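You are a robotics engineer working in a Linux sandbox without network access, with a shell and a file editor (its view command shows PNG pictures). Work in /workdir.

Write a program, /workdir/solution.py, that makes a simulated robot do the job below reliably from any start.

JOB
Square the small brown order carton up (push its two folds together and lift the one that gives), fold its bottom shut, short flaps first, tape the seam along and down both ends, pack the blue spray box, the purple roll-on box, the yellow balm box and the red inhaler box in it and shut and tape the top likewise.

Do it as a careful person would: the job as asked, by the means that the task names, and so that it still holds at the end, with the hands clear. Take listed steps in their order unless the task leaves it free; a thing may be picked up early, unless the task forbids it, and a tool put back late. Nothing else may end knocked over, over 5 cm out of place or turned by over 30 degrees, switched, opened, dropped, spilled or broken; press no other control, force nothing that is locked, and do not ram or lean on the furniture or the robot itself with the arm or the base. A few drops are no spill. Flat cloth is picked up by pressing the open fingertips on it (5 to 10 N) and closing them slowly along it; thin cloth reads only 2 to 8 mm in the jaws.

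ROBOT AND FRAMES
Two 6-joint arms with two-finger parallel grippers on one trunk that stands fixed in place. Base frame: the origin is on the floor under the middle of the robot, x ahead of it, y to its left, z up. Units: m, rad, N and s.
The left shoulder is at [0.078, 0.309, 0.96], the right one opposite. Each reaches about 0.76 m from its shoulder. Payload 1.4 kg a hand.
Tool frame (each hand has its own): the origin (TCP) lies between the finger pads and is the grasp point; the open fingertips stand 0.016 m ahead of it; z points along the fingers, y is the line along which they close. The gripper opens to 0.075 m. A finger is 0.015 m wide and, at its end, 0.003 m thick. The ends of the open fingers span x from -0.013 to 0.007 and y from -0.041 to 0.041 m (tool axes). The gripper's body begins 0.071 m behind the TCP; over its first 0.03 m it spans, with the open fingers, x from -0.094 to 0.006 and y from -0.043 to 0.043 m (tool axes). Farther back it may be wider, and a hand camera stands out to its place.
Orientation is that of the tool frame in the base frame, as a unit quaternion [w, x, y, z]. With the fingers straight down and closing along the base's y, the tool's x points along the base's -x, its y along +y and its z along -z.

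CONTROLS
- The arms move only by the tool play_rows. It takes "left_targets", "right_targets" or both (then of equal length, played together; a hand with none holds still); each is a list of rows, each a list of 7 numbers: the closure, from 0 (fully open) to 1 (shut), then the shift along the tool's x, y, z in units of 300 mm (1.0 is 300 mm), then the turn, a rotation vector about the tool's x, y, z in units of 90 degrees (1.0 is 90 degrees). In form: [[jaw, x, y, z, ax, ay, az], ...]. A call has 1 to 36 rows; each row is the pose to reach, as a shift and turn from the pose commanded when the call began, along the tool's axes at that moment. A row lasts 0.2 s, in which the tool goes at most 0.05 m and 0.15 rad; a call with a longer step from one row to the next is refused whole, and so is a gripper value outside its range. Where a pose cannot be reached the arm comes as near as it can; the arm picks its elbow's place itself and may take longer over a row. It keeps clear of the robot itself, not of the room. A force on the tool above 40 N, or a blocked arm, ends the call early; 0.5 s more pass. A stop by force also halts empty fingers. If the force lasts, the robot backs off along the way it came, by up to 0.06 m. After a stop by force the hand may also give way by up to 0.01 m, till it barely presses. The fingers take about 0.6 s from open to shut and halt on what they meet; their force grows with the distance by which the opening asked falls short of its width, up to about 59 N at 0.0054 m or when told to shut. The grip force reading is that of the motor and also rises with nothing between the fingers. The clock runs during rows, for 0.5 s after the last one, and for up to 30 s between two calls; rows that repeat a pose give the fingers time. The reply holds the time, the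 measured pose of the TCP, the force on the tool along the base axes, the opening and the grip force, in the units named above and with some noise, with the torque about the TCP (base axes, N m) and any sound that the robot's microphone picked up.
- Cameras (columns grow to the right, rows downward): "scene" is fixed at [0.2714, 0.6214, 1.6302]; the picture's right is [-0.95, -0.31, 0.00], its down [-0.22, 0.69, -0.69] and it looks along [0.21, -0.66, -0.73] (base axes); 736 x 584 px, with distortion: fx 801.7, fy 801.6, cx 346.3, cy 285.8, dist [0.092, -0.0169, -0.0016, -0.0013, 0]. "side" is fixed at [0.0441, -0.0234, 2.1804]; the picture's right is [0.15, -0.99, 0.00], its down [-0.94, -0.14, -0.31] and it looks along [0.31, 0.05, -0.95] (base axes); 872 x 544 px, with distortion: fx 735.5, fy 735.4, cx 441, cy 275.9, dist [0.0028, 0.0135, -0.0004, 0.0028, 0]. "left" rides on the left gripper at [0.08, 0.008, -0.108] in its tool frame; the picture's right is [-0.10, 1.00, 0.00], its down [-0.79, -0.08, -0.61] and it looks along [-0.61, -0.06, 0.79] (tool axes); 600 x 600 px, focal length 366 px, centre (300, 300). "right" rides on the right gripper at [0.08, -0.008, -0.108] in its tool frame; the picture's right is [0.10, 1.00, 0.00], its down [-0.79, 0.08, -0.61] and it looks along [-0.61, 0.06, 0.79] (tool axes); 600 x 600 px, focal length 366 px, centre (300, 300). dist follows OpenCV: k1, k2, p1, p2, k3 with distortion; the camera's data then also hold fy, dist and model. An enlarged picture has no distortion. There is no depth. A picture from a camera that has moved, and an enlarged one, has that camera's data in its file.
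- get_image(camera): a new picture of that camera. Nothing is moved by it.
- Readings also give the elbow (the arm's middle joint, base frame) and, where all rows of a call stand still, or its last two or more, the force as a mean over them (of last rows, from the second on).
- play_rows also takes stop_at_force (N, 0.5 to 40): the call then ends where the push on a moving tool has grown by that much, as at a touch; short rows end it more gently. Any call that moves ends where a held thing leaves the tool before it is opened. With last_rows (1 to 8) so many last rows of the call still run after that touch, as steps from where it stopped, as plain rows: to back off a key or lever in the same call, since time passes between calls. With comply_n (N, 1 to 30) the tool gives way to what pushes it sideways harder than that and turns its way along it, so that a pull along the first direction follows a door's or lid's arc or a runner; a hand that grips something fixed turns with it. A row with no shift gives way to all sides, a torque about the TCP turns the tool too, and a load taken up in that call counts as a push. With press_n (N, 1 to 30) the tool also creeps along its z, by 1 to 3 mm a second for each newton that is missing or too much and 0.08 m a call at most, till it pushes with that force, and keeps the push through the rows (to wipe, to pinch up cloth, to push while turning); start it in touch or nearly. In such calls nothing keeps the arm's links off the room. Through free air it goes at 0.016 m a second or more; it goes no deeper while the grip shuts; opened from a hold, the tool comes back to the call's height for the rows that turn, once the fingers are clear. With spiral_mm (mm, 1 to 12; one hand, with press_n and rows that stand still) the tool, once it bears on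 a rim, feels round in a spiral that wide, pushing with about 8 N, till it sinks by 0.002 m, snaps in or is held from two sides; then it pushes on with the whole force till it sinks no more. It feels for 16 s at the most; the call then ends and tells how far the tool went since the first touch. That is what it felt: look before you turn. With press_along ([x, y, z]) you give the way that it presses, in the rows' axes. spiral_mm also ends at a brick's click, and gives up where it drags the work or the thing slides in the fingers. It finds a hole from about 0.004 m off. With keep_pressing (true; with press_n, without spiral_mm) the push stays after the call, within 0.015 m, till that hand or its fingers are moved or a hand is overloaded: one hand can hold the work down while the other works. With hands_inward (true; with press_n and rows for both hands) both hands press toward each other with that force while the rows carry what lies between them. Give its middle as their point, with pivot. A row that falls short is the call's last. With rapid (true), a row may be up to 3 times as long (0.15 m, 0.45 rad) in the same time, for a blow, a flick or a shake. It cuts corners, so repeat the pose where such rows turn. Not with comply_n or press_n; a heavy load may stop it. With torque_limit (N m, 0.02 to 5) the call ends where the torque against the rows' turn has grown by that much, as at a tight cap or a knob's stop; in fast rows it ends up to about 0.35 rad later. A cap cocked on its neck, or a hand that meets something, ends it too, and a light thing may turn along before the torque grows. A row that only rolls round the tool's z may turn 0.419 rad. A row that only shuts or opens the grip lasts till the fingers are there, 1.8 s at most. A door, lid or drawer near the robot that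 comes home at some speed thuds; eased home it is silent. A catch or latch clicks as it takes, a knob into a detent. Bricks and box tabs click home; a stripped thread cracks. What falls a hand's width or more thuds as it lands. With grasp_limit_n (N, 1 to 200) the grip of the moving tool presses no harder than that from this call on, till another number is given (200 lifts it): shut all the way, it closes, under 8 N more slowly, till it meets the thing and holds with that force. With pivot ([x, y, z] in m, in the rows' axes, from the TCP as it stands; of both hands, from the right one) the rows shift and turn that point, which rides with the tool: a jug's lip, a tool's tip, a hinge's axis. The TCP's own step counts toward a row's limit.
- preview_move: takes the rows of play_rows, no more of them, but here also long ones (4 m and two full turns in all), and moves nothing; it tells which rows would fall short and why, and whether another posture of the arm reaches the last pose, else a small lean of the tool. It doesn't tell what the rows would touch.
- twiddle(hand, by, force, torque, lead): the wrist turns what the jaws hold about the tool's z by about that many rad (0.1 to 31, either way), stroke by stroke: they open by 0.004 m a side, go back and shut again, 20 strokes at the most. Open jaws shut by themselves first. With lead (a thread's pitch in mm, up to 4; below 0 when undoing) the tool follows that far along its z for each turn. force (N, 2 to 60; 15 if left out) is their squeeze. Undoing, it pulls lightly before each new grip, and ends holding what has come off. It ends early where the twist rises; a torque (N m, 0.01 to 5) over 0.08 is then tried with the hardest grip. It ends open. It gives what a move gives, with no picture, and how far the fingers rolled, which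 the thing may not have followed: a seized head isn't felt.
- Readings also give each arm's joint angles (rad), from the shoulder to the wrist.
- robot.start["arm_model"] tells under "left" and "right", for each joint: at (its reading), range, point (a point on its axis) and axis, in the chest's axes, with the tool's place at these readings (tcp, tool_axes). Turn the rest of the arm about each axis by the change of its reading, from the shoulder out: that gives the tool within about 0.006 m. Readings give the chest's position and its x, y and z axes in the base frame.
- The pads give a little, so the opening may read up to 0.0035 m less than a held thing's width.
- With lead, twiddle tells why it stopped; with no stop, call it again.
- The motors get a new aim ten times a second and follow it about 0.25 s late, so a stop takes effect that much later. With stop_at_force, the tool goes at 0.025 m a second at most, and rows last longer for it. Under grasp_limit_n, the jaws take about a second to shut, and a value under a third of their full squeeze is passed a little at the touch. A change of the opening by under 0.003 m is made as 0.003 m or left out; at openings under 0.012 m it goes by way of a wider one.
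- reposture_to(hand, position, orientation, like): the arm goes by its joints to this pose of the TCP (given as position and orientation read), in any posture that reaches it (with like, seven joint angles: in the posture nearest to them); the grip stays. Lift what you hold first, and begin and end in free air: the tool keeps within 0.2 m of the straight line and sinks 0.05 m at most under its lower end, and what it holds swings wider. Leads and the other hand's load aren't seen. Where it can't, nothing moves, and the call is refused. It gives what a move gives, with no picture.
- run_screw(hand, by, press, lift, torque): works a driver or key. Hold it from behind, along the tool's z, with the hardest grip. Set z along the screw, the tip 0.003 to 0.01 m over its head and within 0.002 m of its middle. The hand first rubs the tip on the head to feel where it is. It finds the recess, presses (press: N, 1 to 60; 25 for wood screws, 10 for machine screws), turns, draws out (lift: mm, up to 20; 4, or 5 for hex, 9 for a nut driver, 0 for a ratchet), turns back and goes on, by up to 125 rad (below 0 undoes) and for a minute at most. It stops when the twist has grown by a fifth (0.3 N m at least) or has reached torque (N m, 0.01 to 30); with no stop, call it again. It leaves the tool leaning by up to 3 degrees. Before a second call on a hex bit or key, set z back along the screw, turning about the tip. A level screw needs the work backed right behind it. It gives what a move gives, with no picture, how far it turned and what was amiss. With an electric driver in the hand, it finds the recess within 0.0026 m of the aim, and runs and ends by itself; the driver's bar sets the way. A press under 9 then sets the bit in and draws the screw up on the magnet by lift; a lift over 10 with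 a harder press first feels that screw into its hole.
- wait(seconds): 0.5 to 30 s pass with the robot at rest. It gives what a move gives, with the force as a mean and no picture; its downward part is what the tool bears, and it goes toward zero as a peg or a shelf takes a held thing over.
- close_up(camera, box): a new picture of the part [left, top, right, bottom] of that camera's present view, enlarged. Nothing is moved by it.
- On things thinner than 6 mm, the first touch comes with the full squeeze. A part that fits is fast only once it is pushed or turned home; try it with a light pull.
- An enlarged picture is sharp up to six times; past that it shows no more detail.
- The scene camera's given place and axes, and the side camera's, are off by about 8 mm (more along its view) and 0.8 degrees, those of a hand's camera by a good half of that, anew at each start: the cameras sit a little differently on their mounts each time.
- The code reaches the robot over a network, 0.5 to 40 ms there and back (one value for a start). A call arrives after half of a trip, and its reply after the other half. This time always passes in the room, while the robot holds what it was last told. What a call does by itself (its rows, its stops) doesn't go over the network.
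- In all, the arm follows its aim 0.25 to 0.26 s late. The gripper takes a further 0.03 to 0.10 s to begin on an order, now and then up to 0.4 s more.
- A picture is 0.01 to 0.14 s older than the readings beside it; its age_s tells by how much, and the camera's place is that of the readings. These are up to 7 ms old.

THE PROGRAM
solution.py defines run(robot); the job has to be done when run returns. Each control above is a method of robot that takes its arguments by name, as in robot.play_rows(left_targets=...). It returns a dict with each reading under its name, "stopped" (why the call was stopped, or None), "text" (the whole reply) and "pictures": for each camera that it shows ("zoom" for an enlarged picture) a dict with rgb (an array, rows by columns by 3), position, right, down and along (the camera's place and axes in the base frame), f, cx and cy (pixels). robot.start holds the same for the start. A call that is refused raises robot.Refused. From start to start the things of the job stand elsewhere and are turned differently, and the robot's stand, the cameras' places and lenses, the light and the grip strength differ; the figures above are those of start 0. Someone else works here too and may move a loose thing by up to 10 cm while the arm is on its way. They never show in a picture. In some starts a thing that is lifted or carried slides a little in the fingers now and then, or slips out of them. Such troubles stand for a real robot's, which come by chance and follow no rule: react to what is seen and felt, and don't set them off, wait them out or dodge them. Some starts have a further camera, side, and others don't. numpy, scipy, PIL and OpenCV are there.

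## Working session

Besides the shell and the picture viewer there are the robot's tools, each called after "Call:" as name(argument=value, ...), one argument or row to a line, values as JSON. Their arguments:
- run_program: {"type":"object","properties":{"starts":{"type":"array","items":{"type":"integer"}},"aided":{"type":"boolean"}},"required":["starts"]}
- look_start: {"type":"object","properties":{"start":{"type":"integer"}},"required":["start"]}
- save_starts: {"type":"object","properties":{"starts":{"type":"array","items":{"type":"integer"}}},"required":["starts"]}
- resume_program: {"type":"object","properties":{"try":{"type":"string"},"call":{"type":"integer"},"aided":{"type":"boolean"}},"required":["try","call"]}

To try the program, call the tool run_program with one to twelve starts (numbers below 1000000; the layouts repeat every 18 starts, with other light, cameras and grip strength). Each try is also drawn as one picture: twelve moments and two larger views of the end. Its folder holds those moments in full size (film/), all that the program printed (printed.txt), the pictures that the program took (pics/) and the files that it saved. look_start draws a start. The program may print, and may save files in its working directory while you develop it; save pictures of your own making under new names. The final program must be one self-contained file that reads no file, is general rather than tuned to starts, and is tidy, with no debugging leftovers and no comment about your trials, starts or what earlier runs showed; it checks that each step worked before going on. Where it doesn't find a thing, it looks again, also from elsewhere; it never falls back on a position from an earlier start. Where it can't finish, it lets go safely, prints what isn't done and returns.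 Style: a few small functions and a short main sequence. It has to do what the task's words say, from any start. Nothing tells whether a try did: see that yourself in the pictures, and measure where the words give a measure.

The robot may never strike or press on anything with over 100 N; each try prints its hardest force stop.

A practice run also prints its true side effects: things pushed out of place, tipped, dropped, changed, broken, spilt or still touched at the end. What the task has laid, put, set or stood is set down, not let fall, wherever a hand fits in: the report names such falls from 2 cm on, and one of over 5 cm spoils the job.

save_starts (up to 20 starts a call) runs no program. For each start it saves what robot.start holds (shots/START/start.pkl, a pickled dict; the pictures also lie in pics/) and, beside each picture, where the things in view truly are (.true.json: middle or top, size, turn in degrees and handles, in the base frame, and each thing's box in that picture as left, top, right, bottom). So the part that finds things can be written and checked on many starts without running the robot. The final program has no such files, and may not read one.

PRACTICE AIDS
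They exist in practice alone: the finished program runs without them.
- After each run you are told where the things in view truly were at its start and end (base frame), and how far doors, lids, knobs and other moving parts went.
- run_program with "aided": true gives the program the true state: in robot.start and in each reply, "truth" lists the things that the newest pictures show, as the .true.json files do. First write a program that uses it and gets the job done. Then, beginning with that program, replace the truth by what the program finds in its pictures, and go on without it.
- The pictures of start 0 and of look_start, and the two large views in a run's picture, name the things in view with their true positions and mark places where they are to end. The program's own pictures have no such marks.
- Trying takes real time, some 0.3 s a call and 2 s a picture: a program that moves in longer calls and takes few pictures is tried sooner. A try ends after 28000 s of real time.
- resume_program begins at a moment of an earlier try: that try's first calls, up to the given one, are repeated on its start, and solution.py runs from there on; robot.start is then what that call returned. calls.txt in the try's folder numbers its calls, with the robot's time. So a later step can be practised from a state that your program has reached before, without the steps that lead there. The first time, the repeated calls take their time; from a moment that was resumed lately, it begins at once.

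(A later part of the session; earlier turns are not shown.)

```bash
cd /workdir; wc -l src/*.py; ls runs | tail -8
```

```text
   206 src/harness.py
   149 src/p1_geometry.py
   432 src/p2_arm.py
   247 src/p3_vision.py
   377 src/p4_things.py
   418 src/p5_boxes.py
   171 src/p6_square.py
   329 src/p7_close.py
   222 src/p8_tape.py
   128 src/p8b_pack.py
    70 src/p9_main.py
  2749 total
109_start13
109_start2
109_start4
109_start5
109_start6
109_start7
109_start8
110_start8
```

```bash
cd /workdir; cat src/p7*.py
```

```text
# ---------------------------------------------------------------------------- the standing carton
# Its frame has x along the seam, toward the left hand, and y toward the right shoulder.

FAR, LEFT_END, NEAR, RIGHT_END = range(4)
TOP = (LONG_WALL + CARD) / 2
LEGS = LONG_WALL / 2 + FLAP
CREASE = 0.2    # the torque that bends a flap


def stand_height(bot):
    return TOP if bot.upright else LEGS


def standing_pose(bot, spot=None):
    return on_table(bot.places['carton'] if spot is None else spot, stand_height(bot))


def standing_carton(bot, x):
    """The shape for a spot, the angle between the walls, those of the upper flaps, and maybe how it and its legs lean."""
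    K, (lean, far, near) = standing_pose(bot, x[:3]), x[8:] if len(x) > 8 and not bot.upright else (0, 0, 0)
    return carton_shape(turned(K, K[:3, 0], lean, at(K, TOP * Z)), x[3], x[4:8], np.array([far, 0, near, 0]) + 90 * bot.upright)


def put_standing_carton(bot, spot=None, flaps=None):
    bot.places['carton'], bot.lying = bot.places['carton'] if spot is None else spot, False
    bot.flaps = bot.flaps if flaps is None else np.array(flaps, float)
    bot.obstacles['carton'] = standing_carton(bot, np.r_[bot.places['carton'], bot.fold, bot.flaps])


def fit_carton(bot, spot, flaps, views, reach, loose):
    spread = np.r_[reach, reach, 400 * reach, 4, [loose] * 4, 1.5, 2, 2]
    return Fit(bot, lambda x: standing_carton(bot, x), np.r_[spot, bot.fold, flaps, 0, 0, 0], spread, views, CARD_AND_TAPE,
               reach, others_than(bot, 'carton', *bot.packed))


def accept_carton(bot, fit):
    if fit.quality > 0.55 and fit.support > 80 and (fit.doubt[:3] < [0.002, 0.002, 1]).all():
        bot.fold = fit.x[3]
        put_standing_carton(bot, fit.x[:3], fit.x[4:8])
        fit.teach()
        return True


def standing_fits(bot, views):
    """Fits of the standing carton, begun with the ways in which folded flaps spring back."""
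    spot, size = bot.places['carton'], (LONG, WIDE, stand_height(bot) + TOP + 0.03)
    found = locate(views, CARD_AND_TAPE, size, Map(spot[:2], (0.25, 0.25)), np.arange(38, 218, 6))[1]
    for start in [found] + [spot] * (not bot.lying):
        for flaps in ((0, 0, 0, 0), (0, 45, 0, 45), (45, 87, 0, 87), (55, 87, 55, 87), (90, 90, 90, 90)):
            yield fit_carton(bot, start, flaps, views, 0.03, 15)


def find_carton(bot):
    """Looks for the carton afresh: it may have been moved, have sprung open or lie on its side."""
    for slopes in ((35, 60), (50, 85), (25, 50)):
        views = carton_views(bot, slopes)
        fits = [(fit, accept_lying_carton) for fit in lying_fits(bot, views)] if not bot.packed else []
        fits += [(fit, accept_carton) for fit in standing_fits(bot, views)] if bot.fold > 70 else []
        fit, accept = max(fits, key=lambda found: found[0].support * found[0].quality)
        if accept(bot, fit):
            return
    raise Trouble('the carton is not clearly seen')


def track_carton(bot, *arms, loose=10):
    """Looks at the standing carton; loose tells how far its flaps may be from where they should."""
    views = [bot.look(arm) for arm in arms] + bot.look_fixed(at(standing_pose(bot), 0.03 * Z), 0.25)
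    check(accept_carton(bot, fit_carton(bot, bot.places['carton'], bot.flaps, views, 0.015, loose)), 'the carton is not as it should be')


def approach(bot, stations):
    """Brings hands to poses in the carton's frame, with given openings, and looks at it from there."""
    for _ in range(3):
        start = bot.places['carton']
        for arm, (T, opening) in sorted(stations.items(), key=lambda station: -station[0].side):
            arm.travel(standing_pose(bot) @ T, opening)
        track_carton(bot, *stations)
        if near_spot(bot.places['carton'], start, 0.012, 5):
            return standing_pose(bot)
    raise Trouble('the carton keeps moving')


def flap_frame(bot, k, angle):
    """At the middle of an upper flap's hinge: x along it, y toward its free edge, z outward."""
    return carton_shape(np.eye(4), bot.fold, [angle] * 4)[0][3 * k + 1] @ pose(-FLAP / 2 * Y)


def pinch(bot, k, x, r, pitch, angle=0):
    """A hand's hold on a long flap that is folded by angle."""
    unfolded = flap_frame(bot, k, 0)
    return flap_frame(bot, k, angle) @ inverse(unfolded) @ pose(unfolded[:3, 3] * [0, 1, 1] + [x, 0, r], facing(180, pitch))


def holds_card(arm):
    return 0.001 < arm.reading('opening') < 0.008


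def work_spot(bot, aside=0):
    """The one place where both hands can do all their work on the carton, or one to the left of it."""
    return free_spot_near(bot, [0.415 - 0.4 * aside, aside - 0.17, 128], 0.1, 0.017, (LONG + 0.01, WIDE + 0.01), (0.27, 0.05))


def flap_hold(bot, K, carried, tilts):
    """The best way to pinch the far flap of the carton at K and to take it through the poses carried.

    The tool may begin tilted about the hinge's direction; the carton then follows that tilt first.
    """
    choices = list(itertools.product((0.01, 0.04, -0.02), (52, 65, 40, 30), tilts))
    options = []
    for x, pitch, tilt in choices:
        hold = pinch(bot, FAR, x, FLAP - min(0.071 * way(pitch)[1] - 0.018, 0.038), pitch, bot.flaps[FAR])
        inside = turned(K @ hold, K[:3, 0], tilt, at(K @ hold, 0 * Z))
        tilted = turned(K, K[:3, 0], tilt, at(K, [0, WIDE / 2 + CARD, -stand_height(bot)]))
        options.append([backed(inside, 0.075), inside] + [T @ hold for T in [tilted] + carried] + [backed(carried[-1] @ hold, 0.075)])
    costs = [0.05 * abs(x - 0.01) + 5e-5 * abs(pitch - 52) + 2e-4 * tilt for x, pitch, tilt in choices]
    return bot.left.choose(options, costs, ignore=('carton',), opening=0.04)


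def carry_by_flap(bot, path):
    left, (outside, inside, tilted, *carried, away) = bot.left, path
    left.travel(outside, 0.04, ignore=('carton',))
    left.settle()
    left.move(inside, step=0.01)
    left.move(tilted, step=0.012, opening=0)
    left.set_jaws(0, grasp_limit_n=40)
    check(holds_card(left), 'the flap was not gripped')
    left.move(*carried[:-1], step=0.012, angle=4)
    left.settle(rounds=1)
    left.move(carried[-1], step=0.003)
    held = holds_card(left)
    left.set_jaws(0.04)
    left.move(away, step=0.012)
    check(held, 'the carton slipped out of the fingers')


def stand_up(bot):
    """Stands the lying carton on its far end: at first on its top flaps, later on its taped bottom."""
    if not bot.lying:
        return
    goal = pack_spot(bot) if bot.upright else work_spot(bot)

    def plan():
        start = bot.places['carton'] + [0, 0, 180]
        spots = np.linspace(start, np.r_[goal[:2], start[2] + wrap(goal[2] - start[2])], 3)
        rolled = [on_table(spot, stand_height(bot) * way(roll)[1] + (WIDE / 2 + CARD) * way(roll)[0] + lift) @ pose(0, turn(X, roll - 90))
                  for spot, roll, lift in zip(spots[[0, 0, 1, 2, 2, 2]], (0, 40, 70, 90, 90, 90), (0, 0.035, 0.03, 0.03, 0.012, 0))]
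        return flap_hold(bot, rolled[0], rolled[1:], (4, 8, 12, 18, 26))

    start = bot.places['carton']
    hover(bot.left, plan()[0], 0.04, 0.03)
    track_lying_carton(bot, bot.left)
    check(near_spot(bot.places['carton'], start, 0.012, 5), 'the carton has moved')
    carry_by_flap(bot, plan())
    put_standing_carton(bot, goal)
    track_carton(bot, bot.left)


def drag_carton(bot, goal):
    for _ in range(3):
        if near_spot(bot.places['carton'], goal, 0.012, 4):
            return

        def plan():
            spots = stroke(bot.places['carton'], goal)[0]
            return flap_hold(bot, standing_pose(bot), [standing_pose(bot, spots[1])] * 2, (0,))

        rest(bot.right)
        approach(bot, {bot.left: (inverse(standing_pose(bot)) @ plan()[0], 0.04)})
        carry_by_flap(bot, plan())
        put_standing_carton(bot, goal)
        track_carton(bot, bot.left)
    check(near_spot(bot.places['carton'], goal, 0.02, 6), 'the carton does not follow the hand')


def true_up(bot):
    """Shears the standing carton by its long flaps till it is square, or the short flaps would jam."""
    left, right = bot.arms
    for overshoot in (2, 4, 7, 11, None):
        if bot.seams or abs(bot.fold - 90) < 2.5:
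            return
        check(overshoot, 'the standing carton does not stay square')
        holds = {left: pinch(bot, FAR, 0.04, 0.06, 45, bot.flaps[FAR]), right: pinch(bot, NEAR, -0.05, 0.06, 62, bot.flaps[NEAR])}
        K = approach(bot, {arm: (backed(T, 0.055), 0.04) for arm, T in holds.items()})
        bot.move({arm: [K @ T] for arm, T in holds.items()}, step=0.01)
        bot.settle(left, right)
        bot.move({left: [], right: []}, opening=0)
        wanted = 90 + (overshoot if bot.fold < 90 else -1)
        right.move_by(K[:3, :3] @ (way(wanted) - way(bot.fold)) * WIDE, step=0.004)
        bot.settle(left, right, ignore=(Z, K[:3, 1]), rounds=2)
        bot.move({left: [], right: []}, opening=0.04)
        bot.move({arm: [backed(arm.goal, 0.055)] for arm in bot.arms}, step=0.012)
        bot.fold = 90
        track_carton(bot, left, right)


# ---------------------------------------------------------------------------- folding the flaps

def against_flap(bot, k, angle, r, aside, R, tip=TIP):
    """The tool with tip on a flap's outer face, r from the hinge; the push that folds the flap; tip."""
    F = flap_frame(bot, k, angle)
    return tip_at(at(F, [0, r, CARD / 2]) + aside, R, tip), -CREASE / r * F[:3, 2], tip


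def push_flaps(bot, K, steps, share=1, **how):
    """Takes hands to poses, with pushes, that are given in the carton's frame K."""
    bot.move({arm: [K @ T] for arm, (T, _, _) in steps.items()}, **how,
             pushes={arm: (share * K[:3, :3] @ force, tip) for arm, (_, force, tip) in steps.items()})


def fold_short_flaps(bot):
    """Folds both short flaps at once, lest the carton slide; the open right fingers then hold both down."""
    left, right = bot.arms

    def by_left(angle):
        r, pitch = (np.interp(angle, (0, 42, 97), values) for values in ((0.064, 0.054, 0.038), (10, 25, 25)))
        return against_flap(bot, LEFT_END, angle, r, 0.022 * Y, facing(180, pitch))

    def by_right(angle):
        r, pitch = (np.interp(angle, (0, 42, 95), values) for values in ((0.066, 0.058, 0.0625), (62, 70, 76)))
        return against_flap(bot, RIGHT_END, angle, r, 0.034 * Y, facing(-90, pitch), TIP - OPEN / 2 * Y)

    start = np.clip(min(bot.flaps[[LEFT_END, RIGHT_END]]), 0, 30)
    ready = {left: shifted(by_left(start)[0], 0.015 * X), right: shifted(by_right(start)[0], -0.015 * X)}
    K = approach(bot, {left: (shifted(ready[left], [0.03, 0, 0.03]), 0.05), right: (shifted(ready[right], 0.04 * Z), OPEN)})
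    bot.move({arm: [K @ T] for arm, T in ready.items()}, step=0.012)
    bot.settle(left, right)
    push_flaps(bot, K, {left: by_left(start), right: by_right(start)}, 0, step=0.005)
    for angle in [angle for angle in (10, 25, 42) if angle > start]:
        push_flaps(bot, K, {left: by_left(angle), right: by_right(angle)}, step=0.005)
    for angle in (70, 97):
        push_flaps(bot, K, {left: by_left(angle)}, step=0.006)
    for angle in (60, 78, 95):
        push_flaps(bot, K, {right: by_right(angle)}, step=0.006)
    left.press(0 * Z, K @ shifted(by_left(97)[0], [0.03, 0, 0.035]), K @ shifted(by_left(97)[0], [0.09, 0, 0.06]), step=0.012)
    right.press(-2 * CREASE / 0.0625 * Z)
    right.settle(rounds=2)
    bot.flaps[[LEFT_END, RIGHT_END]] = 95
    put_standing_carton(bot)


def end_pinch(bot, k, angle):
    return pinch(bot, k, 0.089, 0.057, 28 if bot.upright else 20, angle)


def roll_long_flap(bot, k, end):
    """The left fingers pinch a long flap at its end and roll it most of the way shut."""
    left = bot.left
    opening = np.interp(bot.flaps[k], (30, 60), (0.04, 0.024))
    K = approach(bot, {left: (backed(end_pinch(bot, k, bot.flaps[k]), 0.055), opening)})
    start = bot.flaps[k]
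    left.move(K @ backed(end_pinch(bot, k, start), 0.04))
    left.settle()
    left.move(K @ end_pinch(bot, k, start), step=0.008)
    left.set_jaws(0, grasp_limit_n=40)
    check(holds_card(left), 'a long flap was not gripped')
    left.press(-3 * Z)
    left.move(*[K @ end_pinch(bot, k, angle) for angle in np.linspace(start, end, 6)[1:]], step=0.006, angle=3.5)
    bot.flaps[k] = end
    put_standing_carton(bot)
    return K


def slip_off(bot, K, k, angle):
    T = K @ end_pinch(bot, k, angle)
    bot.left.press(0 * Z, T, step=0.01)
    bot.left.set_jaws(0.016)
    bot.left.move(T, backed(shifted(T, 0.02 * K[:3, 0]), 0.03), step=0.01)


def press_far_flap(bot):
    """The right fingers leave the short flaps, once the far one holds them, and press that flat.

    They come down steeply so as not to slip, and then lean away to make room for the left arm.
    """
    right, rolled = bot.right, bot.flaps[FAR] < 70

    def on_flap(angle, R=facing(-90, 76)):
        return against_flap(bot, FAR, angle, 0.044, -0.055 * X, R)

    K = roll_long_flap(bot, FAR, 73) if rolled else standing_pose(bot)
    above = right.raised(K @ on_flap(bot.flaps[FAR])[0], 0.035)
    if right.busy:
        right.press(0 * Z, right.raised(right.goal, 0.05), step=0.012)
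        right.move(above, step=0.012, opening=0)
    else:
        right.travel(above, 0)
    right.settle()
    push_flaps(bot, K, {right: on_flap(bot.flaps[FAR])}, 1.2, step=0.005)
    if rolled:
        slip_off(bot, K, FAR, 73)
    push_flaps(bot, K, {right: on_flap(90)}, 3, step=0.005)
    right.move(K @ on_flap(90, facing(-64, 60, -18))[0], angle=4)
    bot.flaps[FAR] = 90
    put_standing_carton(bot)


def press_near_flap(bot):
    """One left finger folds the near flap flat, and the other one lands on the far flap."""
    left = bot.left

    def fork(angle):
        return against_flap(bot, NEAR, angle, 0.057, 0.066 * X, facing(195, np.interp(angle, (35, 90), (35, 52))), TIP - 0.02 * Y)

    ready = shifted(fork(35)[0], [0, 0.015, 0.015])
    if bot.flaps[NEAR] < 33:
        K = roll_long_flap(bot, NEAR, 68)
        bot.wait(5)
        slip_off(bot, K, NEAR, 42)
        left.move(K @ shifted(ready, [0.05, 0, 0.03]), K @ ready, step=0.015, opening=0.04)
    else:
        K = approach(bot, {left: (ready, 0.04)})
    left.settle()
    for angle, share in ((50, 1), (70, 1.4), (90, 2.3)):
        push_flaps(bot, K, {left: fork(angle)}, share, step=0.006)
    left.press(-12 * Z)
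    bot.right.press(0 * Z, shifted(bot.right.goal, 0.06 * Z), step=0.012)
    bot.flaps[NEAR] = 90
    put_standing_carton(bot)


def fold_flaps(bot):
    """Shuts the upper end, short flaps first; the left hand keeps holding it."""
    if bot.flaps[[LEFT_END, RIGHT_END]].min() < 75:
        drag_carton(bot, work_spot(bot))
        true_up(bot)
        fold_short_flaps(bot)
    press_far_flap(bot)
    press_near_flap(bot)
```

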